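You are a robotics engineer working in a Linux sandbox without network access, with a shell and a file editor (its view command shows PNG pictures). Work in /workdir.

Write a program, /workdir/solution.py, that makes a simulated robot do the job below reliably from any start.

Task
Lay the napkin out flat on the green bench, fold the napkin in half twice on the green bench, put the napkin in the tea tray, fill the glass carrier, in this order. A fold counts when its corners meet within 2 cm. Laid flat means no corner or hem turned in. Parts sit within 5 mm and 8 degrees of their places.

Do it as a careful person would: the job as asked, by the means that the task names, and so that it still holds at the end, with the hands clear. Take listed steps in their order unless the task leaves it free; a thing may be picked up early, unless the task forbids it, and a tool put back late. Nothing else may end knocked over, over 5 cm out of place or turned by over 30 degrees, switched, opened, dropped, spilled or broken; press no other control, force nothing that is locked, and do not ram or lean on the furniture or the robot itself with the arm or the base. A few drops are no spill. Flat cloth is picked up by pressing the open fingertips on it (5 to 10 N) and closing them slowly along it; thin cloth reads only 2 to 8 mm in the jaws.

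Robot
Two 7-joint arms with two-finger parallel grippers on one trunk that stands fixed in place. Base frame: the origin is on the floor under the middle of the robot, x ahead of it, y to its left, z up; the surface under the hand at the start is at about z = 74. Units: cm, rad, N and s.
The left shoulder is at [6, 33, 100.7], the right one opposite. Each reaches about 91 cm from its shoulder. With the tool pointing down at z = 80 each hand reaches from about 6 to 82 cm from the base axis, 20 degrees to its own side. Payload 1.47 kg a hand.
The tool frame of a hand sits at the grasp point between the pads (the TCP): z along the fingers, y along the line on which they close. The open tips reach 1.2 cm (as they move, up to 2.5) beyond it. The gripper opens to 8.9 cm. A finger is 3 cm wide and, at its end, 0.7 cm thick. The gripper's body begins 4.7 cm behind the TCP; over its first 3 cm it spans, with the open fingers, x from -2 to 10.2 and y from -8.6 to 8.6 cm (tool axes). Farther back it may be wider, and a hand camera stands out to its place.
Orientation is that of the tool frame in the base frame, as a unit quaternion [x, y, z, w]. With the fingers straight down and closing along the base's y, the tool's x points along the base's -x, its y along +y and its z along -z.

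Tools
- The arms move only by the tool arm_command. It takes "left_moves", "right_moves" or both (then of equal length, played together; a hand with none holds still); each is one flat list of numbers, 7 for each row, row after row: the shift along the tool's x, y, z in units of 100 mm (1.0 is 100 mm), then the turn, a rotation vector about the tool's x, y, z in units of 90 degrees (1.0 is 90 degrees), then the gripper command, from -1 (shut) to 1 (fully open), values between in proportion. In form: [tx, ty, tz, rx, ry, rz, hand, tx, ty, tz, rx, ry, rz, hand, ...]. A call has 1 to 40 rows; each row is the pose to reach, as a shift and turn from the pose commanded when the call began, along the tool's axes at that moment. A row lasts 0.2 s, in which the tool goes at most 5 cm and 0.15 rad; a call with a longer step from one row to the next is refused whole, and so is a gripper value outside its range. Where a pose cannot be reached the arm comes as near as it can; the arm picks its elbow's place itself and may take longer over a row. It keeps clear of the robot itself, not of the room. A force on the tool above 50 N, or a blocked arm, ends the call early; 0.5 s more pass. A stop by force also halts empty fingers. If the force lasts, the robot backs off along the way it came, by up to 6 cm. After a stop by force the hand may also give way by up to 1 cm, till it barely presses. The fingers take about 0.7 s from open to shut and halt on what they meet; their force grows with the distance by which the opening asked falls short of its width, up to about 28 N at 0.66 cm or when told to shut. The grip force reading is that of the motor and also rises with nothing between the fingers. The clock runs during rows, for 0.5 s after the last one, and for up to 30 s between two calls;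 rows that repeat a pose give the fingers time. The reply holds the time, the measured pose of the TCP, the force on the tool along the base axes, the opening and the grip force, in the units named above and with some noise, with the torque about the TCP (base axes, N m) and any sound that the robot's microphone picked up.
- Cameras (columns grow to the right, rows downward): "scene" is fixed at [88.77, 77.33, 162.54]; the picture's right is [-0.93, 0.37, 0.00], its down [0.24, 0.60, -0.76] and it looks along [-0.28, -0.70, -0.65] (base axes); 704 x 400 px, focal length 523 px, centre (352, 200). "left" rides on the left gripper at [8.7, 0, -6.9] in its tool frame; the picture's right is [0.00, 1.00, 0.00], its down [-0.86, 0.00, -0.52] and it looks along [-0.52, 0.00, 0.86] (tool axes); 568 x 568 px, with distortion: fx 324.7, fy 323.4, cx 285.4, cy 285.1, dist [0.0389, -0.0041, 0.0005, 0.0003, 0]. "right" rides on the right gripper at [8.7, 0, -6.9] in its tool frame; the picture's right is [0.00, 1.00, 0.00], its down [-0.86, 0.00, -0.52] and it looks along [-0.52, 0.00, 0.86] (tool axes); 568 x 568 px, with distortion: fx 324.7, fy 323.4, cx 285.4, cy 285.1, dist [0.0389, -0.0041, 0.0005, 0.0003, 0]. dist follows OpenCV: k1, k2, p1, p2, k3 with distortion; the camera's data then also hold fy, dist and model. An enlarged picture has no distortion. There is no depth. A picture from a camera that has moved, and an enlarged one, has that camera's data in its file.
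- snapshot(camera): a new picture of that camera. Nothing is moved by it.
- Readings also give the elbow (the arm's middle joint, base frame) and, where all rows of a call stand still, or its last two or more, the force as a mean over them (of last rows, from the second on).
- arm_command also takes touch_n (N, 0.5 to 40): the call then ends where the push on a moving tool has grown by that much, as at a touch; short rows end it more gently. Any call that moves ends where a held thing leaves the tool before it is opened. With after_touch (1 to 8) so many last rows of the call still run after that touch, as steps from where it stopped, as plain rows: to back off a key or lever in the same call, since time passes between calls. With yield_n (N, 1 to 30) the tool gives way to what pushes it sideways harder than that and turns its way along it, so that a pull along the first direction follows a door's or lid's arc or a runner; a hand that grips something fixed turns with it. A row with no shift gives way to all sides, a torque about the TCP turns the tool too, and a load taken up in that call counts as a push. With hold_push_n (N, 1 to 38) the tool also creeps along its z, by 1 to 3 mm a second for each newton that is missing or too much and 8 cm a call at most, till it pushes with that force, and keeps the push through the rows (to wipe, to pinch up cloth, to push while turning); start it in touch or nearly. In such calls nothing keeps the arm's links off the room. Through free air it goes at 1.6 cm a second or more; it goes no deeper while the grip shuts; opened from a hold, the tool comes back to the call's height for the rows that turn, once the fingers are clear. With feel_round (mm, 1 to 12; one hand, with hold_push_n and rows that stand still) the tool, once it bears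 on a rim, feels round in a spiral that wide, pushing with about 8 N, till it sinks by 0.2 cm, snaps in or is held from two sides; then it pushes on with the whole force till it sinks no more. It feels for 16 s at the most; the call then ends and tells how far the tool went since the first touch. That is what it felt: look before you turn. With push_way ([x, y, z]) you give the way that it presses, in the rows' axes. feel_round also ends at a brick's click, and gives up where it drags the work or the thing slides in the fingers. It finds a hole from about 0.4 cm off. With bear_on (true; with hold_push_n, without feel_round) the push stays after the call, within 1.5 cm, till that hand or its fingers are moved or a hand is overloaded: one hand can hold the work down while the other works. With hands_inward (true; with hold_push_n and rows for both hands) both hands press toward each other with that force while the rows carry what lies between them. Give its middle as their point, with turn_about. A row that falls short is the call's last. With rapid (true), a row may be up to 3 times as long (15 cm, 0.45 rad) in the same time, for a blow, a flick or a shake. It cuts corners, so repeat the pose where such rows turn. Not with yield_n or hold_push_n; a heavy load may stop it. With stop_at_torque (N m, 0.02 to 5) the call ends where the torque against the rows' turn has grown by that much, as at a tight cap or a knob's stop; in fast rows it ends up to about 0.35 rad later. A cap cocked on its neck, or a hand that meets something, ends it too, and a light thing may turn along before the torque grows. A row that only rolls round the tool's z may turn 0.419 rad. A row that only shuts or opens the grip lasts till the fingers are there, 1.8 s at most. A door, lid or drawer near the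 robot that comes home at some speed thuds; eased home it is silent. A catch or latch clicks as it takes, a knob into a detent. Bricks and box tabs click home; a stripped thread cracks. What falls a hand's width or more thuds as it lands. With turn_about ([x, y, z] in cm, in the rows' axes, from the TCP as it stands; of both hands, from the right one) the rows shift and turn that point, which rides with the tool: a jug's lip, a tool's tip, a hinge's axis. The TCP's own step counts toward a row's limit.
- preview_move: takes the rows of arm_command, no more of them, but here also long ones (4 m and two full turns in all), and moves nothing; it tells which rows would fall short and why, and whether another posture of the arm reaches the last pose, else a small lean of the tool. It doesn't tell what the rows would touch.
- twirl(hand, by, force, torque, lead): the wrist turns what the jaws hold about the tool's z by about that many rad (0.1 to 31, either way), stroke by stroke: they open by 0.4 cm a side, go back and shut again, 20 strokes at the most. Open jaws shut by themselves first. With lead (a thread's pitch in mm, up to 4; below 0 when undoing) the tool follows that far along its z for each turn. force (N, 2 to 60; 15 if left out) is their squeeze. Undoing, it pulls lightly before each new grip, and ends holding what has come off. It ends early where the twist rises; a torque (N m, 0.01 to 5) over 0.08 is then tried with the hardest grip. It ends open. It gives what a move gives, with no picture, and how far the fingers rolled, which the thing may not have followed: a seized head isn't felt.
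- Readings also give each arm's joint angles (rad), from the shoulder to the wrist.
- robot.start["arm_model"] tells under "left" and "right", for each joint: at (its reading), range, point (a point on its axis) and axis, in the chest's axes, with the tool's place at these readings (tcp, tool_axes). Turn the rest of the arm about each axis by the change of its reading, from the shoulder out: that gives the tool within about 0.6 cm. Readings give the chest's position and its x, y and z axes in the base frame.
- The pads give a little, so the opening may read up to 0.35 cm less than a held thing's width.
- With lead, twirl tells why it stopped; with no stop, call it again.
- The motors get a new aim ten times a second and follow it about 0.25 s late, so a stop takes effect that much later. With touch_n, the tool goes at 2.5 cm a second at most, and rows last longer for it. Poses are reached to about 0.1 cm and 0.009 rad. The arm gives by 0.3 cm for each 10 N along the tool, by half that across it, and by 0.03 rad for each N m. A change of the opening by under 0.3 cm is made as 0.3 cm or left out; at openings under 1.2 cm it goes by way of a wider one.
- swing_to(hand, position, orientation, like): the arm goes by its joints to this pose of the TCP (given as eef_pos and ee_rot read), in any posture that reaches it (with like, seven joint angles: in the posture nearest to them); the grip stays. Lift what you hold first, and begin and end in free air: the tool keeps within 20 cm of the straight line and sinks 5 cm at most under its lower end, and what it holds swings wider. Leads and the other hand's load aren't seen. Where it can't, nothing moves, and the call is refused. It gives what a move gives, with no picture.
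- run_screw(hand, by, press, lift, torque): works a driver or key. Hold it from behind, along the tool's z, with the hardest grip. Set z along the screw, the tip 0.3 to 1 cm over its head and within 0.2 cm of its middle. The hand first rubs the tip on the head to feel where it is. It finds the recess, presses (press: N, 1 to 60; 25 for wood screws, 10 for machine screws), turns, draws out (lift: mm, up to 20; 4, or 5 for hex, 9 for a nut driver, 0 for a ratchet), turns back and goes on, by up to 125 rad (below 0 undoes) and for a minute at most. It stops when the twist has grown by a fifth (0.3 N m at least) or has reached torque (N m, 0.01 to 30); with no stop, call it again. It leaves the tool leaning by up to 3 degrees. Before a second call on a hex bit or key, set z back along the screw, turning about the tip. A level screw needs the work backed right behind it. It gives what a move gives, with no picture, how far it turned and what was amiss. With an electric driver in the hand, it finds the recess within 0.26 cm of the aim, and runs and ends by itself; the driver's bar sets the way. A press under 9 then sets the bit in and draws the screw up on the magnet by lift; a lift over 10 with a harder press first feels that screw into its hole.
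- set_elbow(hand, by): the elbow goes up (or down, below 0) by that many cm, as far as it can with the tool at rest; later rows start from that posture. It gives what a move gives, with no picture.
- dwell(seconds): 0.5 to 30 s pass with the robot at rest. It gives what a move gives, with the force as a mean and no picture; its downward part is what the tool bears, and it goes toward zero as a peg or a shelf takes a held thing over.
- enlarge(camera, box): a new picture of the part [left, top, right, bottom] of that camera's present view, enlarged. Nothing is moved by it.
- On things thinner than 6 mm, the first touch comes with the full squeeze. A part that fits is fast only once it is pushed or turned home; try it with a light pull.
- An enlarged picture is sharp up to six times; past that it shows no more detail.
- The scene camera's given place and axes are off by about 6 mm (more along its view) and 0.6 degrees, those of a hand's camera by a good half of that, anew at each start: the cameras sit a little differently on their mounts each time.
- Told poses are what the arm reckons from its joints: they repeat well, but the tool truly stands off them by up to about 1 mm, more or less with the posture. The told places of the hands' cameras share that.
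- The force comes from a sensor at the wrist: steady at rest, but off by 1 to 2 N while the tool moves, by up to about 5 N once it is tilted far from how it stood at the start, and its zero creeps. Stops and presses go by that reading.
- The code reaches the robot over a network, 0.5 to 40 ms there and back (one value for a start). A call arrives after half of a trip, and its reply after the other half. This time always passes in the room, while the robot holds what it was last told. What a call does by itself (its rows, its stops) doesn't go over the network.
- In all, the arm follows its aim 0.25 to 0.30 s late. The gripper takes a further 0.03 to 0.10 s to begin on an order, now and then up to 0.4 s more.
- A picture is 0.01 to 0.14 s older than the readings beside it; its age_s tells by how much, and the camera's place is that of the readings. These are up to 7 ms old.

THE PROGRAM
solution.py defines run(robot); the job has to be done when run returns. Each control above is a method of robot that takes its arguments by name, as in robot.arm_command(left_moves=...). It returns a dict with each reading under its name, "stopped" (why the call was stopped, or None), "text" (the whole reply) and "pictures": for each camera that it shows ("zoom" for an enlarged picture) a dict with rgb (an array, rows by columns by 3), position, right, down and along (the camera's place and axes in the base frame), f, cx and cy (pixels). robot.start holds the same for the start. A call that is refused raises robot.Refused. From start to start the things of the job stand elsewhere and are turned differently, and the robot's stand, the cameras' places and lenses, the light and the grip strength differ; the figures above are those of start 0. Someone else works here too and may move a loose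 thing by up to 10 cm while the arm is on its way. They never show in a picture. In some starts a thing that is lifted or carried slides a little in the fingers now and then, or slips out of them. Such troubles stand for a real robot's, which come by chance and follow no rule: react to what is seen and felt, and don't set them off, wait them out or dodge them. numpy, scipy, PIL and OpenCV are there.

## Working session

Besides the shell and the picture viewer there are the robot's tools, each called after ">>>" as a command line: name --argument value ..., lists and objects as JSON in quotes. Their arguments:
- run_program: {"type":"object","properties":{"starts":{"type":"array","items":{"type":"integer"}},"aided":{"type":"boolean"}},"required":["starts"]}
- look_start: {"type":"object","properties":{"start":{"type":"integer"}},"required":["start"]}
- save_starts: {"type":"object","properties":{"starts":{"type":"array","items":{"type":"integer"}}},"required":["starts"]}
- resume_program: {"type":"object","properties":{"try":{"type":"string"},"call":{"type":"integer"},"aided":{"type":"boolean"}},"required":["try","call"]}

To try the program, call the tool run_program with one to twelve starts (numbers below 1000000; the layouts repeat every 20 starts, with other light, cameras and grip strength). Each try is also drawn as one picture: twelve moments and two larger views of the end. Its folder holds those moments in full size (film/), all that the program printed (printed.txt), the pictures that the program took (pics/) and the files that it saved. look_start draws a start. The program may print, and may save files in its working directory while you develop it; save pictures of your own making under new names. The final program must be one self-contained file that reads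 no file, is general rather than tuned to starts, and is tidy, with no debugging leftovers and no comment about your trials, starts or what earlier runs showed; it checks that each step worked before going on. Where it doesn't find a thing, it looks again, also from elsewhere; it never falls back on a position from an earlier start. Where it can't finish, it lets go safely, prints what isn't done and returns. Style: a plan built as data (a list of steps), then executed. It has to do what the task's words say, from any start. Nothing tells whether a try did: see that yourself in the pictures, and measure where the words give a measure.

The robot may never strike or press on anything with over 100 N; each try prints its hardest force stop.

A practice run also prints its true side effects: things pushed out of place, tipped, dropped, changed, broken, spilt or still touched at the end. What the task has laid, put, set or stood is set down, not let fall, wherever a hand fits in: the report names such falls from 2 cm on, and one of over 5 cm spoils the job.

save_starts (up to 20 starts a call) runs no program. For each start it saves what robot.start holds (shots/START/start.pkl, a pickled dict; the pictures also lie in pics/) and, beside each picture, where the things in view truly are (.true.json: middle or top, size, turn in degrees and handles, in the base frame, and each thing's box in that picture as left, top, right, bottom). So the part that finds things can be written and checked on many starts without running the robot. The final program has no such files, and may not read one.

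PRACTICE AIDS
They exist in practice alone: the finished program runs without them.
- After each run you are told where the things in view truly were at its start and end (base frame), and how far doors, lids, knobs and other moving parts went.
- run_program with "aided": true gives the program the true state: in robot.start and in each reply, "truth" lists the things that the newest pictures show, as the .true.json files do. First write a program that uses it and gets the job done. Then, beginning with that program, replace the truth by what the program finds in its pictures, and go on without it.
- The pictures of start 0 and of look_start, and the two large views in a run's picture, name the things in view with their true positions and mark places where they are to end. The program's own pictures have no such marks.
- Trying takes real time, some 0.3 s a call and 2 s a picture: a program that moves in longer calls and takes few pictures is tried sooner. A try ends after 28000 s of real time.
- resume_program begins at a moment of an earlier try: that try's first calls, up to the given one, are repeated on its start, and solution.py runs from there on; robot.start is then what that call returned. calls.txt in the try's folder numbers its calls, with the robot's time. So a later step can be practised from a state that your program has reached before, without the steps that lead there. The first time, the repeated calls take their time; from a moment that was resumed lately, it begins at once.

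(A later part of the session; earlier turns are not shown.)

```bash
cd /workdir && cat parts/p8_napkin.py parts/pb_plan.py
```

```text
# ---------------------------------------------------------------- laying the napkin out
BACK = 0.7          # a hand lands this far inward, so that the cloth outside its fingers is not turned under


@dataclass
class Lay:
    """A way to lay the napkin down: the holds, the heading of the drag and the hands' yaws in it."""
    holds: dict
    cost: float
    by_hem: bool = False    # whether the holds are the two ends of one hem
    way: float = None
    yaws: dict = None


def are_neighbours(a, b):
    """Whether two tips look like the two ends of one hem."""
    return (None not in (a.missing, b.missing) or None not in (a.shared, b.shared)
            or a.is_corner and b.is_corner and sum(a.stripes + b.stripes) % 2 == 1
            and 20 < norm(a.xy - b.xy) < NAPKIN + 2.5)


def shared_hem(tip, other):
    """Which hem of a corner leads to its neighbour: by the stripes, or else by the way that it points."""
    if tip.shared is not None:
        return tip.shared
    if tip.missing is None and sum(tip.stripes) == 1:
        return tip.stripes.index(sum(other.stripes) // 2)
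    return min((0, 1), key=lambda side: abs(wrap(heading(other.xy - tip.xy) - tip.hems[side])))


class Spreader:
    """Lifts the napkin by the best corners in sight and drags it down onto the bench, till it lies flat."""

    def __init__(self, arms, bench):
        self.arms, self.bench, self.fingers = arms, bench, Fingers(arms, bench)
        self.held = {}              # the holds that hands still have
        self.failed = []            # the hands and tips of pinches that came to nothing
        self.used = []              # where the hands let go after the last lay by a hem
        self.repeats = 0            # how often in a row that hem was used
        self.flings = 0             # how often the napkin was laid down since it was last let go
        self.touches = []           # what was done to smooth it since then
        self.centre, self.turn = None, 0.0

    def lay_flat(self):
        self.held, self.touches = self.fingers.still_held(self.held), []
        for attempt in range(70):
            cloth = self.bench.see_napkin("left" if "right" in self.held else "right", whole=not self.held)
            self.centre, self.turn = self.bench.free_spot()
            remedy = self.remedy(cloth, slack=0.9 + 0.02 * max(0, attempt - 20))
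            trace("REMEDY", remedy and remedy.__name__, self.touches.count(remedy))  # DBG
            if remedy is None:
                return
            if DBG["t"] > EXP["until"]: break  # DBG
            if remedy == self.lay_anew or self.touches.count(remedy) == 2:
                self.lay_anew(cloth)
            else:
                self.touches.append(remedy)
                remedy(cloth)
        raise Failure("the napkin did not come to lie flat")

    def remedy(self, cloth, slack):
        """What the napkin needs next; None if it lies flat, square and clear of other things."""
        if self.held or cloth.area < 0.88 * NAPKIN ** 2 or cloth.worst_corner().missing > 2.9:
            return self.lay_anew
        trace("   worst", cloth.worst_corner().due, cloth.worst_corner().missing, bool(cloth.weave))  # DBG
        if cloth.worst_corner().missing > slack:
            return self.unroll
        middle, turn, _ = cloth.frame(0)
        posts = self.bench.posts()
        crowded = (square_distance(posts[:, :2], middle, turn, NAPKIN / 2) < posts[:, 2]).any()
        if crowded and abs((self.centre - middle) @ unit(turn + 90)) > 1.0:
            return self.draw_aside
        if self.square_up not in self.touches or slack < cloth.stray() < 1.5:
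            return self.square_up
        if cloth.stray() > slack:
            return self.lay_anew
        trace("   skew", cloth.weave.skew)  # DBG
        return self.unshear if abs(cloth.weave.skew) > 0.6 and self.touches.count(self.unshear) < 2 else None

    def lay_anew(self, cloth):
        """Take the next step toward having the napkin by two corners and laying it down."""
        self.touches = []
        lay = self.cheapest(self.pairs(cloth), cloth)
        if self.held and self.flings < 2 and not (lay and lay.by_hem):
            self.lay_by_one()
        elif lay and self.flings < 7 and all(lay.holds.get(hand) is self.held[hand] for hand in self.held):
            self.take_and_lay(lay)
        elif self.held:
            self.let_go(self.held)
        else:
            raise Failure("no part of the napkin is in reach")

    def unfold(self, cloth, upper, other, aside=None):
        """Lay a folded napkin down open by two corners, after taking the upper one aside if it covers the other."""
        self.centre, self.turn = self.bench.free_spot()
        if aside is not None:
            upper = self.peel(upper, aside)
        lay = upper and self.cheapest([(0.0, upper, other)], cloth)
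        if lay and all(lay.holds[hand] is hold for hand, hold in self.held.items()):
            self.take_and_lay(lay)
        self.held = {hand: replace(hold, tip=replace(hold.tip, shared=None)) for hand, hold in self.held.items()}

    def peel(self, tip, aside):
        """Pinch the top layer's corner with the right hand and take it aside. Returns it as it is then, or None."""
        for deeper in (0.0, 1.0, 2.0):
            holds = self.fingers.options("right", replace(tip, xy=tip.xy - deeper * unit(tip.outward)))
            hold = max((hold for hold in holds if hold.way == tip.hems[0] + 180),
                       key=lambda hold: hold.pose.yaw, default=None)
            if hold and self.fingers.approach({"right": hold}) and self.fingers.pinch({"right": hold}):
                self.held = {"right": hold}
                self.arms.move({"right": self.arms.pose("right").over(6)},
                               {"right": tips_pose("right", aside, 12, hold.pose.yaw - 90)}, step=3.5)
                trace_truth("   peeled")  # DBG
                self.note_holds()
                break
        return self.held["right"].tip if self.held else None

    def let_go(self, hands, pull=0.0):
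        self.fingers.iron({hand: self.held.pop(hand) for hand in list(hands)}, pull)
        self.flings *= bool(self.held)

    def note_holds(self):
        self.held = {hand: hold.carried_to(self.arms.pose(hand))
                     for hand, hold in self.fingers.still_held(self.held).items()}

    def take_and_lay(self, lay):
        new = {hand: hold for hand, hold in lay.holds.items() if hand not in self.held}
        self.repeats = self.repeats + 1 if self.is_used(lay.holds) else 1
        reached = self.fingers.approach(new)
        aimed = {hand: self.fingers.aim(hand, hold) if reached else None for hand, hold in new.items()}
        if None not in aimed.values():
            self.held.update(self.fingers.pinch(aimed))
        self.note_holds()
        self.failed += [(hand, hold.tip.xy) for hand, hold in new.items() if hand not in self.held
                        and (aimed[hand] is None or None not in aimed.values())]
        if len(self.held) == len(lay.holds):
            self.failed, self.used = [], []
            if len(lay.holds) == 1 or not self.lay_by_two(replace(lay, holds=self.held)) and self.held:
                self.lay_by_one()
            self.bench.napkin = self.centre

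    def square_up(self, cloth):
        """Press on the corners, two at a time, and draw them out to those of a square."""
        tips = cloth.corners()
        corners = np.array([tip.xy for tip in tips])
        centre = corners.mean(0)
        turn = wrap(heading(corners - centre) - (135, 225, 315, 45)).mean()
        ahead = np.clip((self.centre - centre) @ unit(turn), -5, 5)
        goals = square(centre + ahead * unit(turn), turn, NAPKIN / 2 + 0.3)
        inward = square(0, turn, -1) * [[1.1 if tip.missing < 0.9 else 2.4] for tip in tips]
        for ends, way in [((0, 1), turn + 180), ((3, 2), turn)][::-1 if ahead > 0 else 1]:
            self.fingers.stroke({hand: (corners[end] + inward[end], goals[end] + inward[end] + 0.2 * unit(way))
                                 for hand, end in zip(HANDS, ends)})
            corners, ahead = corners + ahead * unit(turn), 0.0

    def unshear(self, cloth):
        """Draw out the shorter diagonal of the napkin."""
        corners, skew = cloth.weave.corners, cloth.weave.skew
        ways = unit(heading(corners - corners.mean(0)))
        starts = corners - 4.5 * ways
        self.fingers.stroke({hand: (starts[end], starts[end] + (abs(skew) / 4 + 0.6) * ways[end])
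                             for hand, end in zip(HANDS, (3, 1) if skew > 0 else (0, 2))}, 6)

    def unroll(self, cloth):
        """Wipe a corner that is turned in outward."""
        tip = cloth.worst_corner()
        way, length = heading(tip.due - cloth.centre), min(OPEN, 2 * tip.missing + 3.6)
        holds = [(hand, hold) for hand, turn in itertools.product(HANDS, (90, 270))
                 if (hold := self.fingers.pressing(hand, tip.due - length / 2 * unit(way), way + turn, length))]
        if holds:
            hand, hold = min(holds, key=lambda entry: entry[1].cost + abs(entry[1].pose.yaw - 150) / 200
                             + 0.5 * (entry[0] == "left"))
            trace("   wipe", hand, hold.pose.numbers, way)  # DBG
            self.fingers.wipe(hand, replace(hold, way=way))

    def draw_aside(self, cloth):
        """Slide the napkin sideways to its free spot, by two places of the hem that leads."""
        middle, turn, _ = cloth.frame(0)
        shift = (self.centre - middle) @ unit(turn + 90)
        hand = "left" if shift > 0 else "right"
        for ahead in (9, -9):
            start = middle + ahead * unit(turn) + SIDE[hand] * (NAPKIN / 2 - 3.5) * unit(turn + 90)
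            self.fingers.stroke({hand: (start, start + shift * unit(turn + 90))})

    def is_used(self, holds):
        return all(any(norm(hold.tip.xy - place) < 9 for place in self.used) for hold in holds.values())

    def pairs(self, cloth):
        """Pairs of tips to lift the napkin by, each with a price; a tip and None for one hand."""
        own = [hold.tip for hold in self.held.values()]
        tips = own + [tip for tip in cloth.tips() if all(norm(tip.xy - other.xy) > 9 for other in own)]
        if cloth.area > 0.72 * NAPKIN ** 2:
            corners = [next((tip for tip in own if norm(tip.xy - corner.xy) < 7), corner)
                       for corner in cloth.corners()]
            for a, b in zip(corners, np.roll(corners, 1)):
                alike = a.is_corner and b.is_corner and sum(a.stripes + b.stripes) % 2 == 0
                if are_neighbours(a, b):
                    yield a.doubt + b.doubt + 2 * alike + max(0.0, 32 - norm(a.xy - b.xy)) / 2, a, b
        for a, b in itertools.product([tip for tip in tips if tip.is_corner or tip in own], tips + cloth.edges()):
            apart = norm(a.xy - b.xy)
            if are_neighbours(a, b):
                yield 2 + a.doubt + b.doubt + max(0.0, 32 - apart) / 3, a, b
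            elif 25 < apart < 48:
                yield 16 + a.doubt + b.doubt / 2 + max(0.0, 36 - apart) / 3 + b.opening / 30, a, b
        for tip in [] if own else tips + cloth.edges():
            yield 30 + (tip.doubt if tip.is_corner else 20 - norm(tip.xy - cloth.centre) / 3), tip, None

    def cheapest(self, pairs, cloth):
        """The cheapest lay by one of these pairs that the arms can do, or None."""
        best = Lay({}, np.inf)
        for price, a, b in sorted(pairs, key=lambda pair: pair[0]):
            for ends in ((a, b), (b, a)):
                tips = {hand: tip for hand, tip in zip(HANDS, ends) if tip is not None}
                kept = {hand: hold for hand, hold in self.held.items() if tips[hand] is hold.tip}
                cost = price + 4 * ("right" not in tips) + 5 * (len(kept) < len(self.held))
                if b is not None:
                    swing = abs(wrap(heading(ends[0].xy - ends[1].xy) - 90))
                    cost += swing / 60 if swing < 150 else np.inf
                if cost >= best.cost:
                    continue
                options = [[kept[hand]] if hand in kept else self.fingers.options(hand, tip)
                           for hand, tip in tips.items()]
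                lays = [self.priced(dict(zip(tips, holds)), cost, cloth) for holds in itertools.product(*options)]
                for lay in sorted(lays, key=lambda lay: lay.cost):
                    if lay.cost < best.cost and (b is None or self.path(lay)):
                        best = lay
        if best.holds: trace("holds", best.cost, best.way, "hem" if best.by_hem else "any", {h: (k.tip.xy, round(k.tip.match, 2), k.tip.stripes, k.pose.numbers[3:6].round(), round(k.way)) for h, k in best.holds.items()}, best.yaws)  # DBG
        return best if best.holds else None

    def priced(self, holds, cost, cloth):
        """The lay that goes with some holds. Jaws that close across the hem would crease all of it."""
        cost += sum(hold.cost for hold in holds.values())
        cost += sum(6 for hand, place in self.failed if hand in holds and norm(holds[hand].tip.xy - place) < 2)
        # If a hem did not get the napkin open, it may be a fold that only looks like one.
        cost += (1.5 if cloth.area > 0.93 * NAPKIN ** 2 else 5.0) * self.repeats * self.is_used(holds)
        if len(holds) == 1:
            return Lay(holds, cost)
        left, right = (holds[hand].tip for hand in HANDS)
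        across, by_hem = 90 + wrap(heading(left.xy - right.xy) - 90), are_neighbours(left, right)
        inward = (cloth.centre - left.xy) @ unit(across - 90) > 0
        if by_hem and shared_hem(left, right) != shared_hem(right, left):
            inward = shared_hem(left, right) == 0
        way, yaws = self.turn + 180 * inward, {}
        cost += 2.5 * (inward and cloth.area > 0.8 * NAPKIN ** 2)       # the outward drag has the longer run-up
        for hand, tip, other, side in zip(HANDS, (left, right), (right, left), (1, -1)):
            turn = self.turn + 90 - across
            if by_hem:      # the corner's own hem turns into the line between the hands
                turn += wrap(heading(other.xy - tip.xy) - tip.hems[shared_hem(tip, other)])
            wanted = holds[hand].pose.yaw + turn
            limits = bearing(hand, self.centre + 13 * side * unit(self.turn + 90)) + np.array([42, 318])
            yaws[hand] = float(np.clip(wanted, *limits))
            cost += (abs(wanted - yaws[hand]) + abs(wrap(yaws[hand] - self.turn, 180))) / 30 + abs(turn) / 300
        return Lay(holds, cost, by_hem, way, yaws)

    def path(self, lay, span=None):
        """The stops that lift the napkin by two holds and those that lay it down; None if there is no way."""
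        holds, way, line = lay.holds, lay.way, self.turn + 90
        shut = {hand: hold.with_jaws(hold.pose, 0.0) for hand, hold in holds.items()}
        left, right = (shut[hand].tip[:2] for hand in HANDS)
        span = span or float(np.clip(norm(left - right) - 1.0, 20.0, 28.0))
        outside = np.array([turned(holds[hand].tip.xy - shut[hand].tip[:2], lay.yaws[hand] - shut[hand].yaw)
                            for hand in HANDS]) * lay.by_hem
        ahead, aside = np.clip(outside @ unit(way), 1.5, 4.0), -outside.mean(0) @ unit(line)
        length = 30.0 - ahead.mean() if lay.by_hem else 30.0
        offsets = {hand: side * span / 2 * unit(line) + (ahead.mean() - gap) * unit(way)
                   for hand, side, gap in zip(HANDS, (1, -1), ahead)}

        def poses(middle, height, turn=0.0, yaws=lay.yaws):
            return {hand: tips_pose(hand, middle + turned(offset, turn), height, yaws[hand])
                    for hand, offset in offsets.items()}

        for shift in sorted(np.arange(-3, 5, 0.5), key=abs):
            end = self.centre + (NAPKIN / 2 - ahead.mean()) * unit(way) + (aside - shift) * unit(line)
            landing = {hand: self.landing(hand, holds[hand], end + offsets[hand], lay.yaws[hand]) for hand in holds}
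            if None not in landing.values():
                break
        else:
            return None
        run = next((run for run in range(40, 26, -1) if (end - run * unit(way))[0] > 24 and all(
            within_reach(*entry) for entry in poses(end - run * unit(way), length + 3).items())), None)
        if run is None:
            return None
        rise = [{hand: leant_to_reach(hand, pose.over(12)) for hand, pose in shut.items()}]
        for share in (0.33, 0.66, 1):
            rise.append(poses(between((left + right) / 2, self.centre + aside * unit(line), share),
                              min(length + 5, between(18, 1.6 * length, share)),
                              (1 - share) * wrap(heading(left - right) - line),
                              {hand: between(shut[hand].yaw, lay.yaws[hand], share) for hand in holds}))
        # The hanging napkin is swung outward and drawn back fast, so that its lower hem lands trailing.
        swing = ((run, length + 3, max(2, round((run - 14) / 8.5))), (run - 11, length + 2, 1),
                 (0.6 * run - 1, length - 9, 1), (0.2 * run + 5, 12, 1))
        down = [{**poses(end - rest * unit(way), height), "rows": rows, "step": 14.8}
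                for rest, height, rows in swing]
        landed = {hand: pose.over(0.6).but(xy=pose.xy - BACK * holds[hand].outward(pose))
                  for hand, pose in landing.items()}
        down += [{**{hand: pose.over(4) for hand, pose in landing.items()}, "step": 2.5}, {**landed, "step": 1.2}]
        opened = {hand: hold.pose for hand, hold in holds.items()}
        coming = [{**opened, hand: leant_to_reach(hand, opened[hand].over(height))}
                  for hand in HANDS for height in (6, 18) if holds[HANDS[hand == "left"]] in self.held.values()
                  and hand not in self.held]
        if min(gap_between(stop) for stop in [opened, shut, *coming, *rise, down[0], landed]) < 2.0:
            return None
        self.run = run  # DBG
        return rise, down

    def landing(self, hand, hold, xy, yaw):
        """The pose, if any, in which a shut hand can press its pleat on the bench at xy and open."""
        opened = hold.with_jaws(Pose(*xy, 0, yaw, grip=0.0), hold.pose.grip + SPREAD)
        room = self.fingers.pressing(hand, opened.xy, yaw, opened.grip)
        fits = room and abs(room.pose.yaw - yaw) < 1 and self.bench.surface(xy) == BENCH
        return hold.with_jaws(room.pose, 0.0) if fits else None

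    def lay_by_two(self, lay):
        """Let the napkin hang from both hands, draw it taut and drag it down. False if that went wrong."""
        arms, line = self.arms, unit(self.turn + 90)
        path = self.path(lay)
        done = path is not None and not arms.move(*path[0]) and all(map(arms.holds, HANDS))
        if done:
            arms.move({hand: arms.pose(hand).but(xy=arms.pose(hand).xy + 7 * side * line)
                       for hand, side in zip(HANDS, (1, -1))}, step=1.0, touch_n=2.5)
            taut = (arms.pose("left").tip - arms.pose("right").tip)[:2] @ line
            trace("   taut", taut, "run", self.run, [arms.width(h) for h in HANDS])  # DBG
            trace_truth("   hung")  # DBG
            rise, down = self.path(lay, float(np.clip(taut - 0.8, 20.0, 31.0))) or path
            done = not arms.move(rise[-1], *down, fast=True) and all(map(arms.holds, HANDS))
            trace_truth("   laid %s" % [arms.pose(h).tip[:2].round(1) for h in HANDS])  # DBG
        self.note_holds()
        if done and lay.by_hem:
            self.used = [hold.tip.xy for hold in self.held.values()]
            self.let_go(HANDS, BACK + 0.8)
        elif done:
            best = max(HANDS, key=lambda hand: self.held[hand].tip.match)
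            self.flings += 2
            self.let_go([hand for hand in HANDS if hand != best or not self.held[best].tip.is_corner])
        elif len(self.held) == 2:
            self.fingers.give_up()
            self.held = {}
        return done

    def lay_by_one(self):
        """Let the napkin hang from one hand and drag it down slantwise, for the other hand to take."""
        (hand, hold), = self.held.items()
        arms, side = self.arms, SIDE[hand]
        other, length = HANDS[hand == "left"], 43.5
        way = self.turn + 180 - side * (28 if hand == "right" else 12)
        end = self.centre + 13.5 * unit(self.turn + 180) + side * (11 if hand == "right" else 6) * unit(self.turn + 90)
        yaw = hold.pose.yaw + wrap(way - hold.tip.outward + (0, 70, -70)[self.flings % 3])
        yaw = np.clip(yaw, *(bearing(hand, end) + np.array([50, 310])))
        self.flings += 1
        run = next((run for run in range(54, 30, -1)
                    if within_reach(hand, tips_pose(hand, end - run * unit(way), length + 1.5, yaw))), 30)
        arms.park(other)
        start = arms.pose(hand)
        stopped = arms.move({hand: leant_to_reach(hand, start.but(z=start.z + 12))},
                            {hand: tips_pose(hand, self.centre, length + 4, yaw)}, step=7.0, fast=True)
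        down = [{hand: tips_pose(hand, end - rest * unit(way), height, yaw), "step": step} for rest, height, step
                in ((run, length + 1.5, 11), (run / 2 + 2, length / 2 + 3, 11), (6, 6, 11), (0, 4, 2.5))]
        stopped = stopped or arms.move(*down, fast=True)
        trace_truth("   kite %s run %d" % (self.flings, run))  # DBG
        self.note_holds()
        if stopped:
            self.fingers.give_up()
            self.held = {}


# ---------------------------------------------------------------- the plan
@dataclass
class Step:
    """A part of the job. Its check returns what is amiss, if anything."""
    name: str
    act: object
    check: object = None
    back_to: str = None     # the step to begin again with when it goes wrong; by default itself
    tries: int = 3
    undo: object = None     # what is done first if its check finds something amiss


def make_plan(spreader, folder, loader):
    room = "make room for the napkin"
    return [Step(room, loader.make_room),
            Step("lay the napkin out flat", spreader.lay_flat, None, room),
            Step("fold the napkin in half", folder.fold_once, folder.check_strip, room, 10, folder.open_strip),
            Step("fold the napkin in half again", folder.fold_again, folder.check_stack, room, 10, folder.open_stack),
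            Step("put the napkin in the tray", folder.put_in_tray, folder.check_stack, room, 6, folder.open_stack),
            *(Step(f"stand glass {number} in the carrier", loader.load_glass) for number in (1, 2, 3, 4))]


def execute(plan, bench, let_go):
    """Do the steps in order, going back where one fails. Returns what is not done."""
    names, amiss, index = [step.name for step in plan], {}, 0
    while index < len(plan):
        step = plan[index]
        try:
            if not bench.known:
                bench.survey()
            step.act()
            amiss[step.name], stuck = step.check and step.check(), False
            if amiss[step.name] and step.undo and step.tries > 1:
                step.undo()
        except (Failure, bench.arms.robot.Refused) as failure:
            amiss[step.name], stuck = str(failure), True
            let_go()
            bench.known &= not isinstance(failure, Moved)
        print(f"{step.name}: {amiss[step.name] or 'done'}")
        trace("STEP", step.name, ":", amiss[step.name])  # DBG
        step.tries -= bool(amiss[step.name])
        if DBG["t"] > EXP["until"] and index < 5: step.tries = 0  # DBG
        if amiss[step.name] and step.tries > 0:
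            index = names.index(step.back_to or step.name)
        elif stuck:
            break
        else:
            index += 1
    return [name for name in names[:index] if amiss[name]] + names[index:]


def run(robot):
    arms = Arms(robot)
    bench = Bench(arms)
    spreader, loader = Spreader(arms, bench), Loader(arms, bench)

    def let_go():
        loader.give_up()
        spreader.fingers.give_up()

    undone = execute(make_plan(spreader, Folder(arms, bench, spreader), loader), bench, let_go)
    for hand in HANDS:
        arms.park(hand)
    print("Not done: " + "; ".join(undone) if undone else "The job is done.")
```

```bash
cd /workdir && cat parts/p5_arms.py parts/p6_bench.py
```

```text
# ---------------------------------------------------------------- poses of a hand
@dataclass(frozen=True)
class Pose:
    """A hand's pose. The jaws close across yaw; lean is the way the fingers point off the vertical."""
    x: float
    y: float
    z: float
    yaw: float = 90.0
    lean_x: float = 0.0
    lean_y: float = 0.0
    grip: float = OPEN

    @property
    def xy(self):
        return np.array([self.x, self.y])

    @property
    def place(self):
        return np.array([self.x, self.y, self.z])

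    @property
    def lean(self):
        return np.array([self.lean_x, self.lean_y])

    @cached_property
    def axes(self):
        tilt = cv2.Rodrigues(np.radians([self.lean_y, -self.lean_x, 0.0]))[0]
        cos, sin = unit(self.yaw)
        return tilt @ np.array([[-cos, -sin, 0], [-sin, cos, 0], [0, 0, -1]])

    @property
    def tip(self):
        """The point between the fingertips."""
        return self.place + tip_length(self.grip) * self.axes[:, 2]

    @property
    def numbers(self):
        return np.array([self.x, self.y, self.z, self.yaw, self.lean_x, self.lean_y, self.grip])

    def but(self, xy=None, lean=None, **changes):
        if xy is not None:
            changes.update(x=xy[0], y=xy[1])
        if lean is not None:
            changes.update(lean_x=lean[0], lean_y=lean[1])
        return replace(self, **changes)

    def raised(self, height):
        return self.but(z=self.z + height)

    def over(self, height, surface=BENCH):
        """The same pose with the lowest point of the fingertips that high over a surface."""
        down = np.abs(self.axes[2])
        return self.but(z=surface + height + down @ [1.0, self.grip / 2 + 0.5, tip_length(self.grip)])

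    def tip_at(self, xy):
        """The same pose with the point between the fingertips over xy."""
        return self.but(xy=xy - tip_length(self.grip) * self.axes[:2, 2])


def tip_length(grip):
    """How far the fingertips reach beyond the TCP."""
    return np.interp(grip, (0, 2, 4.5, 6, 7.5, OPEN), (2.55, 2.55, 2.4, 2.15, 1.75, 1.2))


def wrist_of(hand, pose):
    along = pose.axes[:, 2]
    flange = pose.place - 24.7 * along
    across = SHOULDER[hand] - flange
    across = across - (across @ along) * along
    return flange + 7.6 * across / norm(across)


def bearing(hand, xy):
    return heading(xy - SHOULDER[hand][:2])


def elbow_of(hand, wrist):
    """The place of the elbow when it stands straight up between shoulder and wrist."""
    span = norm(wrist - SHOULDER[hand])
    way = (wrist - SHOULDER[hand]) / span
    up = np.array([0, 0, 1.0]) - way[2] * way
    along = np.clip((span ** 2 + 29.8 ** 2 - 35.1 ** 2) / (2 * span), -29.8, 29.8)
    return SHOULDER[hand] + along * way + math.sqrt(29.8 ** 2 - along ** 2) * up / norm(up)


def within_reach(hand, pose):
    """Whether the arm takes this pose: wrist bent, last joint inside its range, camera off the bench."""
    wrist = wrist_of(hand, pose)
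    forearm = wrist - elbow_of(hand, wrist)
    return (14 < norm(wrist - SHOULDER[hand]) < 62.7 and forearm @ pose.axes[:, 2] < 0.9 * norm(forearm)
            and norm((wrist - SHOULDER[hand])[:2]) > 10 and norm(pose.xy - SHOULDER[hand][:2]) > 24
            and 22 < pose.yaw - bearing(hand, pose.xy) < 338
            and pose.z + pose.axes[2] @ (10.9, 0, -6.3) > BENCH + 1.8)


def leant_to_reach(hand, pose):
    """The pose with as much outward lean added as the arm needs to reach it."""
    for extra in range(0, 60, 2):
        leant = pose.but(lean=pose.lean + extra * unit(bearing(hand, pose.xy)))
        if norm(wrist_of(hand, leant) - SHOULDER[hand]) < 61.5 or norm(leant.lean) > 52:
            break
    return leant


def tips_pose(hand, xy, height, yaw, grip=0.0, lean=(0, 0)):
    """The pose that has the fingertips this high over xy, leaning outward if the reach asks for it."""
    for extra in range(0, 60, 2):
        pose = Pose(0, 0, 0, yaw, *(lean + extra * unit(bearing(hand, xy))), grip).over(height).tip_at(xy)
        if norm(wrist_of(hand, pose) - SHOULDER[hand]) < 61.5 or norm(pose.lean) > 52:
            break
    return pose


def hand_points(pose):
    """Points that fill the shape of the fingers, the gripper and its camera."""
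    half, tip = pose.grip / 2, tip_length(pose.grip)
    flare = 5.0 + 0.8 * half
    boxes = [((-2.3, 2.3), (-flare, flare), (-8, -4.4)), ((-3.7, 3.7), (-5.2, 5.2), (-15, -8)),
             ((-5.6, -3.7), (-2.5, 2.5), (-12, -7.7)), ((7.4, 10.9), (-1.5, 1.5), (-10, -6.3)),
             ((3.7, 9), (0, 0), (-12, -12))]
    for side in (-1, 1):
        boxes += [((-1.5, 1.5), (side * half, side * (half + 0.7)), (tip - 0.8, tip)),
                  ((-1.5, 1.5), (side * half, side * (half + 1.4)), (-1.5, tip - 0.8)),
                  ((-1.8, 1.8), (side * half, side * (half + 3.0)), (-4.4, -2.5))]
    points = [np.stack(np.meshgrid(*[np.linspace(a, b, 1 + math.ceil(abs(b - a) / 1.6)) for a, b in box]), -1)
              for box in boxes]
    return pose.place + np.vstack([box.reshape(-1, 3) for box in points]) @ pose.axes.T


def arm_points(hand, pose):
    """Points along the middle of the wrist and the forearm, with the elbow up."""
    wrist = wrist_of(hand, pose)
    stem = pose.place - np.arange(16, 29, 3)[:, None] * pose.axes[:, 2]
    return np.vstack([stem, np.linspace(wrist, elbow_of(hand, wrist), 12)])


def gap_between(poses):
    """The least distance between the two arms."""
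    parts = [[(hand_points(poses[hand]), 0.3), (arm_points(hand, poses[hand]), 5.0)] for hand in HANDS]
    return min(cKDTree(a).query(b)[0].min() - ra - rb for (a, ra), (b, rb) in itertools.product(*parts))


def leant_apart(poses):
    """Poses with the wrists leant to their own sides, as far as is needed to keep the arms apart."""
    for extra in range(0, 36, 4):
        leant = {hand: leant_to_reach(hand, pose.but(lean_y=pose.lean_y - extra * SIDE[hand]))
                 for hand, pose in poses.items()}
        if len(poses) < 2 or gap_between(leant) > 6:
            break
    return leant


def distance_from(posts, points):
    """The least distance of points from upright cylinders, given as rows (x, y, radius, top)."""
    points = points[:, None]
    beside, above = norm(points[..., :2] - posts[:, :2]) - posts[:, 2], points[..., 2] - posts[:, 3]
    outside = np.hypot(np.maximum(beside, 0), np.maximum(above, 0))
    return (outside + np.minimum(np.maximum(beside, above), 0)).min(initial=99.0)


def clearance(pose, posts):
    return distance_from(posts, hand_points(pose))


# ---------------------------------------------------------------- moving the arms
class Arms:
    """Moves both arms through poses and keeps their newest readings."""

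    def __init__(self, robot):
        self.robot, self.reading = robot, robot.start
        self.grip = {hand: self.width(hand) if robot.start[hand + "_gripper_force"] < 8 else 0.0
                     for hand in HANDS}
        self.mounts = {hand: np.zeros(6) for hand in HANDS}
        self.aside = {"left": 36.0, "right": -45.0}     # y at which an idle hand waits

    def width(self, hand):
        return self.reading[hand + "_gripper_width"]

    def holds(self, hand):
        """Whether a hand is shut on something."""
        return self.grip[hand] == 0 and self.width(hand) > 0.07

    def force(self, hand):
        return np.array(self.reading[hand + "_wrist_force"])

    def pose(self, hand):
        place = np.array(self.reading[hand + "_eef_pos"], float)
        axes = Rotation.from_quat(self.reading[hand + "_ee_rot"]).as_matrix()
        lean = axes[:2, 2] / np.sinc(np.arccos(np.clip(-axes[2, 2], -1, 1)) / np.pi) * 180 / np.pi
        yaw = -heading((Pose(0, 0, 0, 0, *lean).axes.T @ axes)[:2, 0])
        roll = np.degrees(self.reading[hand + "_joint angles"][6]) * SIDE[hand]
        rough = bearing(hand, place[:2]) + 180 + roll
        return Pose(*place, rough + wrap(yaw - rough), *lean, self.grip[hand])

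    def look(self, hand):
        return View(self.robot.snapshot(camera=hand)["pictures"][hand], self.mounts[hand])

    def move(self, *stops, step=4.5, fast=False, **options):
        """Go through stops, each a dict of poses by hand, with "step" for its own cm per row.

        Returns why the move was stopped, or None.
        """
        now = {hand: self.pose(hand).numbers for hand in HANDS if any(hand in stop for stop in stops)}
        rows = []
        for stop in stops:
            goal = {hand: stop[hand].numbers if hand in stop else now[hand] for hand in now}
            count = stop.get("rows", 1)
            for hand in now:
                change = goal[hand] - now[hand]
                count = max(count, math.ceil(norm(change[:3]) / stop.get("step", 9.0 if fast else step)),
                            math.ceil(norm(change[3:6]) / (20 if fast else 7.5)))
            rows += [{hand: Pose(*(now[hand] + (goal[hand] - now[hand]) * (k + 1) / count)) for hand in now}
                     for k in range(count)]
            now = goal
        while rows:
            count = 1
            while count < min(len(rows), 40) and all(
                    np.abs(pose.numbers - rows[0][hand].numbers)[3:6].sum() < 150
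                    for hand, pose in rows[count].items()):
                count += 1
            part, rows = rows[:count], rows[count:]
            moves = {hand + "_moves": [number for row in part for number in self.row(hand, row[hand])]
                     for hand in now}
            try:
                self.reading = self.robot.arm_command(**moves, **options, **({"rapid": True} if fast else {}))
            except self.robot.Refused as refusal:
                trace("refused", refusal)  # DBG
                return str(refusal)
            trace_move(self, part[-1])  # DBG
            self.grip.update({hand: pose.grip for hand, pose in part[-1].items()})
            if self.reading["stopped"]:
                return self.reading["stopped"]
            if "out of reach" in self.reading["text"]:
                return "out of reach"
        return None

    def row(self, hand, goal):
        """A pose as a row of arm_command."""
        now = self.pose(hand)
        turn = Rotation.from_matrix(now.axes.T @ goal.axes).as_rotvec()
        numbers = [*((goal.place - now.place) @ now.axes / 10), *(turn / (np.pi / 2)),
                   np.clip(2 * goal.grip / OPEN - 1, -1, 1)]
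        return [float(number) for number in numbers]

    def arrived(self, poses, slack=0.5):
        return all(norm(self.pose(hand).place - pose.place) < slack
                   and norm((self.pose(hand).numbers - pose.numbers)[3:6]) < 4 for hand, pose in poses.items())

    def untwist(self, hand):
        """Swing an arm whose joints have drifted back to the posture with the elbow straight up."""
        joints = self.reading[hand + "_joint angles"]
        if self.holds(hand) or abs(joints[2]) < 0.7 and abs(joints[4]) < 1.4 and joints[5] > 0:
            return
        pose, side = self.pose(hand), SIDE[hand]
        way = bearing(hand, pose.xy)
        pose = pose.but(z=max(pose.z, CLEAR + 4), yaw=np.clip(pose.yaw, way + 40, way + 320))
        pose = leant_to_reach(hand, pose)
        like = np.radians([-side * way, 0, 0, 120, 0, 70, side * (pose.yaw - way - 180)])
        try:
            self.reading = self.robot.swing_to(hand=hand, position=pose.place.tolist(), like=like.tolist(),
                                               orientation=Rotation.from_matrix(pose.axes).as_quat().tolist())
            trace_move(self, {hand: pose})  # DBG
        except self.robot.Refused as refusal:
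            trace("refused swing", refusal)  # DBG
            return

    def raise_elbows(self):
        """Bring up an elbow that has swung aside, toward the other arm."""
        for hand in HANDS:
            upright = elbow_of(hand, wrist_of(hand, self.pose(hand)))
            if SIDE[hand] * (upright - self.reading[hand + "_elbow"])[1] > 9:
                trace("   elbow", hand, upright, self.reading[hand + "_elbow"])  # DBG
                with contextlib.suppress(self.robot.Refused):
                    self.reading = self.robot.set_elbow(hand=hand, by=20)
                trace("   elbow now", self.reading[hand + "_elbow"], self.reading["time_s"])  # DBG

    def least_gap(self, *stops):
        """The least distance between the arms on the way through stops."""
        now, gaps = {hand: self.pose(hand) for hand in HANDS}, []
        for stop in stops:
            goal = {**now, **stop}
            gaps += [gap_between({hand: Pose(*between(now[hand].numbers, goal[hand].numbers, share))
                                  for hand in HANDS}) for share in np.linspace(0, 1, 7)[1:]]
            now = goal
        return min(gaps)

    def route(self, poses):
        """Stops that lead to poses and keep the arms apart, by a bow to the side if need be; or None."""
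        now = {hand: self.pose(hand) for hand in HANDS}
        need = min(5.0, gap_between(now), max(1.5, gap_between({**now, **poses}))) - 0.5
        for bow in (0, 8, 16):
            wide = [{hand: leant_to_reach(hand, ends[hand].but(y=ends[hand].y + bow * SIDE[hand]))
                     for hand in poses} for ends in (now, poses)]
            stops = wide * bool(bow) + [poses]
            if self.least_gap(*stops) > need:
                return stops
        trace("   no route", self.least_gap(poses), need)  # DBG
        return None

    def withdraw(self):
        """Raise both hands, after drawing the left one out from under the right arm if it is there."""
        self.raise_elbows()
        left, right = (self.pose(hand) for hand in HANDS)

        def stops(aside):
            drawn = {"left": left.but(y=left.y + aside, z=left.z + aside / 4), "right": right.raised(aside / 2)}
            return drawn, {hand: leant_to_reach(hand, pose.but(z=CLEAR)) for hand, pose in drawn.items()}

        self.move(*max(map(stops, (0, 8, 16, 24)), key=lambda way: min(4.0, self.least_gap(*way))), step=4.0)

    def park(self, hand):
        """Take a hand to the side, out of the other hand's way."""
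        pose = Pose(38, self.aside[hand], CLEAR + 8, np.clip(self.pose(hand).yaw, 60, 270), grip=self.grip[hand])
        if norm(self.pose(hand).place - pose.place) > 2:
            self.travel({hand: pose}, make_way=False)

    def travel(self, poses, make_way=True):
        """Take hands to poses, over everything on the bench. Returns whether they got there."""
        high = poses
        if any(pose.z < CLEAR for pose in poses.values()):
            high = leant_apart({hand: pose.but(z=max(pose.z, CLEAR)) for hand, pose in poses.items()})
        for _ in range(2):
            low = {hand: self.pose(hand) for hand in poses if self.pose(hand).z < CLEAR - 0.5}
            if low:
                self.move(leant_apart({hand: pose.but(z=CLEAR) for hand, pose in low.items()}), fast=True)
            for hand in HANDS:
                if make_way and hand not in poses and not self.holds(hand) and self.least_gap(high, poses) < 12:
                    self.park(hand)
            for hand in poses:
                self.untwist(hand)
            self.raise_elbows()
            stops = self.route(high)
            if stops is None:
                return False
            if high != poses:
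                stops += [high, {**poses, "step": 5.0}]
            if self.move(*stops, fast=True) is None and self.arrived(poses):
                return True
        return False


# ---------------------------------------------------------------- what stands where
class Bench:
    """Finds the things on the bench and remembers where they were last seen."""

    def __init__(self, arms):
        self.arms = arms
        self.napkin = self.tray = self.carrier = None
        self.glasses = []           # those that stand on the bench
        self.filled = set()         # the rings of the carrier that hold one
        self.front = 0.0            # x of the bench's front edge
        self.strays = []            # where the last view seemed to show a thing out of place
        self.known = False          # whether all this is up to date

    def posts(self, without=None):
        """Everything that a hand must keep clear of, as upright cylinders."""
        posts = [(*glass, GLASS_RADIUS, GLASS_RIM) for glass in self.glasses if glass is not without]
        posts += [(*ring, FLOOR_RADIUS, RING_HEIGHT + WIRE) for ring in ring_places(self.carrier)]
        posts += [(*ring_places(self.carrier)[ring], GLASS_RADIUS, GLASS_RIM + SEAT) for ring in self.filled]
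        posts.append((*self.carrier[:2], 1.5, HANDLE_TOP - 0.3))
        corners = square(self.tray[:2], self.tray[2], TRAY_HALF - 0.4)
        for a, b in zip(corners, np.roll(corners, 1, 0)):
            posts += [(*point, 0.55, TRAY_RIM) for point in np.linspace(a, b, 26)[1:-1]]
        return np.array(posts)

    def surface(self, xy):
        """The height of what lies under a place."""
        return TRAY_FLOOR if square_distance(xy, self.tray[:2], self.tray[2], TRAY_HALF) < 0 else BENCH

    def view_pose(self, hand, centre, height, yaw):
        """The pose, if any, that has the camera this high over a place and the fingers beside it."""
        for tilt in (16, 22, 10, 4):
            pose = Pose(0, 0, 0, yaw, *(-tilt * unit(yaw)))
            eye = at_height(centre + 0.01 * height * (tilt - 16) * unit(yaw), BENCH + height)
            pose = Pose(*(eye - pose.axes @ CAMERA), yaw, *pose.lean)
            if within_reach(hand, pose):
                return pose
        return None

    def view(self, hand, centre, height, yaws):
        """Look down on a place, from the first of the yaws that the arm reaches, else from nearby."""
        arms, other = self.arms, HANDS[hand == "left"]
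        if not arms.holds(other) and norm(arms.pose(other).xy - centre) < 28:
            arms.park(other)
        for back, yaw in itertools.product(sorted(range(27, -13, -3), key=abs), yaws):
            pose = self.view_pose(hand, centre - back * unit(bearing(hand, centre)), height, yaw)
            if pose is None or arms.holds(other) and gap_between({hand: pose, other: arms.pose(other)}) < 6:
                continue
            if arms.travel({hand: pose.but(grip=0.0) if arms.holds(hand) else pose}):
                return arms.look(hand)
        raise Failure("no view of the bench could be reached")

    def handy_yaws(self, hand, yaws=(90, 180, 270)):
        return sorted(yaws, key=lambda yaw: abs(yaw - self.arms.pose(hand).yaw))

    def survey(self):
        """Find everything from several sides, and from that the errors of the hands' cameras."""
        scene = View(self.arms.robot.start["pictures"]["scene"])
        middle = np.array([50.0, -15.0])
        cloth = Cloth(Map(scene, middle, 45, BENCH + 2, cell=0.25))
        heap = cloth.centre if cloth.found else middle
        tray, carrier = find_tray(scene, middle, 70), find_carrier(scene, middle, 45)
        tray = heap - (0, 30) if tray is None else tray[:2]
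        carrier = heap + (0, 30) if carrier is None else carrier[:2]
        trace("scene", heap, tray, carrier)  # DBG
        self.napkin = heap if self.napkin is None else self.napkin
        self.arms.aside["right"] = tray[1] - 4
        beside = np.array([(self.front_in(scene, heap) + carrier[0]) / 2, carrier[1]])
        tour = [("left", beside, 36, 45), ("left", carrier, 24, 150), ("left", beside, 36, 260)]
        turns = self.handy_yaws("right", (70, 270))
        tour += [("right", tray, 42, turns[0]), ("right", (tray + heap) / 2, 30, 180),
                 ("right", heap + (0, 6), 45, turns[1])]
        search = [("left", np.array([x, y]), 45, 180) for x, y in ((33, 15), (33, 0), (58, 20), (58, 0))]
        search += [("right", np.array([x, y]), 45, 180) for x, y in ((45, -55), (58, -35), (45, -15))]
        views = []
        for count, (hand, centre, height, yaw) in enumerate(tour + search, 1):
            views.append((hand, self.view(hand, centre, height, [yaw, 180])))
            if count >= len(tour) and self.take_stock(views):
                self.known = True
                return
        if self.tray is None:
            raise Failure("the tray or the carrier was not found")
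        self.known = True

    def take_stock(self, views):
        """Calibrate the cameras on these views and note what they show. True if nothing is missing."""
        trays, carriers = ([find(view, view.place[:2], 35) for _, view in views] for find in (find_tray, find_carrier))
        trays, carriers = borne_out(trays), borne_out(carriers)
        if trays is None or carriers is None:
            return False
        self.arms.mounts = calibrate([(hand, view, landmarks(view, tray, carrier))
                                      for (hand, view), tray, carrier in zip(views, trays, carriers)])
        views = [View(view.picture, self.arms.mounts[hand]) for hand, view in views]
        trays, carriers = ([pose for view, rough in zip(views, roughs) if rough is not None
                            and (pose := find(view, rough[:2], 25)) is not None]
                           for find, roughs in ((find_tray, trays), (find_carrier, carriers)))
        if not trays or not carriers:
            return False
        self.tray = trays[0]
        self.note_carrier(carriers[0])
        seen = np.reshape([glass for view in views for glass in find_glasses(view, view.place[:2], 35)
                           if norm(glass - ring_places(self.carrier)).min() > 4.5], (-1, 2))
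        self.glasses = []
        for glass in seen:
            same = seen[norm(seen - glass) < 1]
            if len(same) > 1 and all(norm(glass - known) > 4 for known in self.glasses):
                self.glasses.append(same.mean(0))
        self.front = min(self.front_in(view, view.place[:2]) for view in views)
        trace("stock", self.arms.mounts, "rms %.3f" % calibrate.rms, self.tray, self.carrier, self.glasses, self.front)  # DBG
        return len(self.glasses) + len(self.filled) >= 4

    def front_in(self, view, near):
        """The least x at which a view shows the green bench."""
        chart = Map(view, near, 40, cell=0.5)
        green = ndimage.binary_opening(bare_bench(chart), iterations=2)
        return chart.grid[largest_patch(green, green)][:, 0].min(initial=near[0])

    def note_carrier(self, pose):
        """Note the carrier's pose, with its rings numbered as before. Returns whether it has stayed put."""
        old = pose if self.carrier is None else self.carrier
        self.carrier = np.array([*pose[:2], old[2] + wrap(pose[2] - old[2], 90)])
        return norm(ring_places(self.carrier) - ring_places(old)).max() < 2

    def shows_stray(self, view):
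        """Follow the tray in a view. Returns whether it seems to show a glass or the carrier in a new place."""
        near = view.place[:2]
        tray, carrier = find_tray(view, near), find_carrier(view, near, 35)
        if tray is not None and norm(tray[:2] - self.tray[:2]) > 0.6:
            trace("   tray now", tray, self.tray)  # DBG
            self.tray = tray
        known, before = np.vstack([*self.glasses, ring_places(self.carrier)]), self.strays
        # Seen aslant, the foot of a glass can pass for its mouth.
        self.strays = [glass for glass in find_glasses(view, near, 35)
                       if 1.5 + 0.2 * norm(glass - near) < norm(glass - known).min() < 12]
        if carrier is not None and 1.5 < norm(carrier[:2] - self.carrier[:2]) < 15:
            self.strays.append(carrier[:2])
        if self.strays: trace("   strays", self.strays, near)  # DBG
        if any(norm(place - other) < 1.5 for place in self.strays for other in before):
            raise Moved("a glass or the carrier has been moved")
        return bool(self.strays)

    def see_napkin(self, hand="right", whole=True, height=45.0, z=BENCH + 0.2):
        """The napkin as seen from above, whole if it can be."""
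        best = None
        for attempt, shift in enumerate([(0, 0), (0, 0), (8, 0), (-8, 0), (0, -20), (0, 20)]):
            order = np.roll(self.handy_yaws(hand), -attempt)
            view = self.view(hand, self.napkin + shift, height + 3 * min(attempt, 2), order)
            if self.shows_stray(view) and attempt == 0:
                continue
            cloth = Cloth(Map(view, view.place[:2], 40, z, cell=0.2))
            if cloth.found:
                self.napkin = (cloth.outline.min(0) + cloth.outline.max(0)) / 2
                cloth = Cloth(Map(view, self.napkin, 28, z), self.front + 1.5)
                trace_cloth(cloth)  # DBG
                if cloth.found and (cloth.whole or not whole):
                    return cloth
                if cloth.found and best is not None:
                    return max(best, cloth, key=lambda seen: seen.area)
                best = cloth if cloth.found else None
        raise Failure("the napkin was not found")

    def see_both_ways(self, height, z, aside=(0, 0)):
        """The napkin from above with the hand turned two opposite ways, so that the camera's errors cancel."""
        views = [self.view("right", self.napkin + aside, height, [yaw]) for yaw in self.handy_yaws("right", (90, 270))]
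        try:
            for view in views:
                self.shows_stray(view)
        except Moved:
            self.survey()
        cloths = [Cloth(Map(view, self.napkin, 26, z), self.front + 1.5) for view in views]
        if not all(cloth.found for cloth in cloths):
            raise Failure("the napkin is no longer where it lay")
        for cloth in cloths: trace_cloth(cloth, "both")  # DBG
        return cloths

    def free_spot(self):
        """The centre and turn at which the flat napkin has most room and is well in reach."""
        posts = self.posts()
        nearest = max(32.0, self.front + 3.0) + NAPKIN / 2
        margins = posts[:, 2] + 0.8 * (posts[:, 3] > TRAY_RIM)

        def merit(spot):
            room = (square_distance(posts[:, :2], spot[:2], spot[2], NAPKIN / 2) - margins).min()
            return min(room, 2 + 0.2 * (room - 2)) - 0.1 * (spot[0] - nearest) - 0.04 * abs(spot[2])

        spots = itertools.product(nearest + np.arange(0, 4, 1.5),
                                  np.arange(self.tray[1] + 24, self.tray[1] + 48, 0.25), range(-10, 11, 2))
        spot = max(map(np.array, spots), key=merit)
        return spot[:2], spot[2]
```

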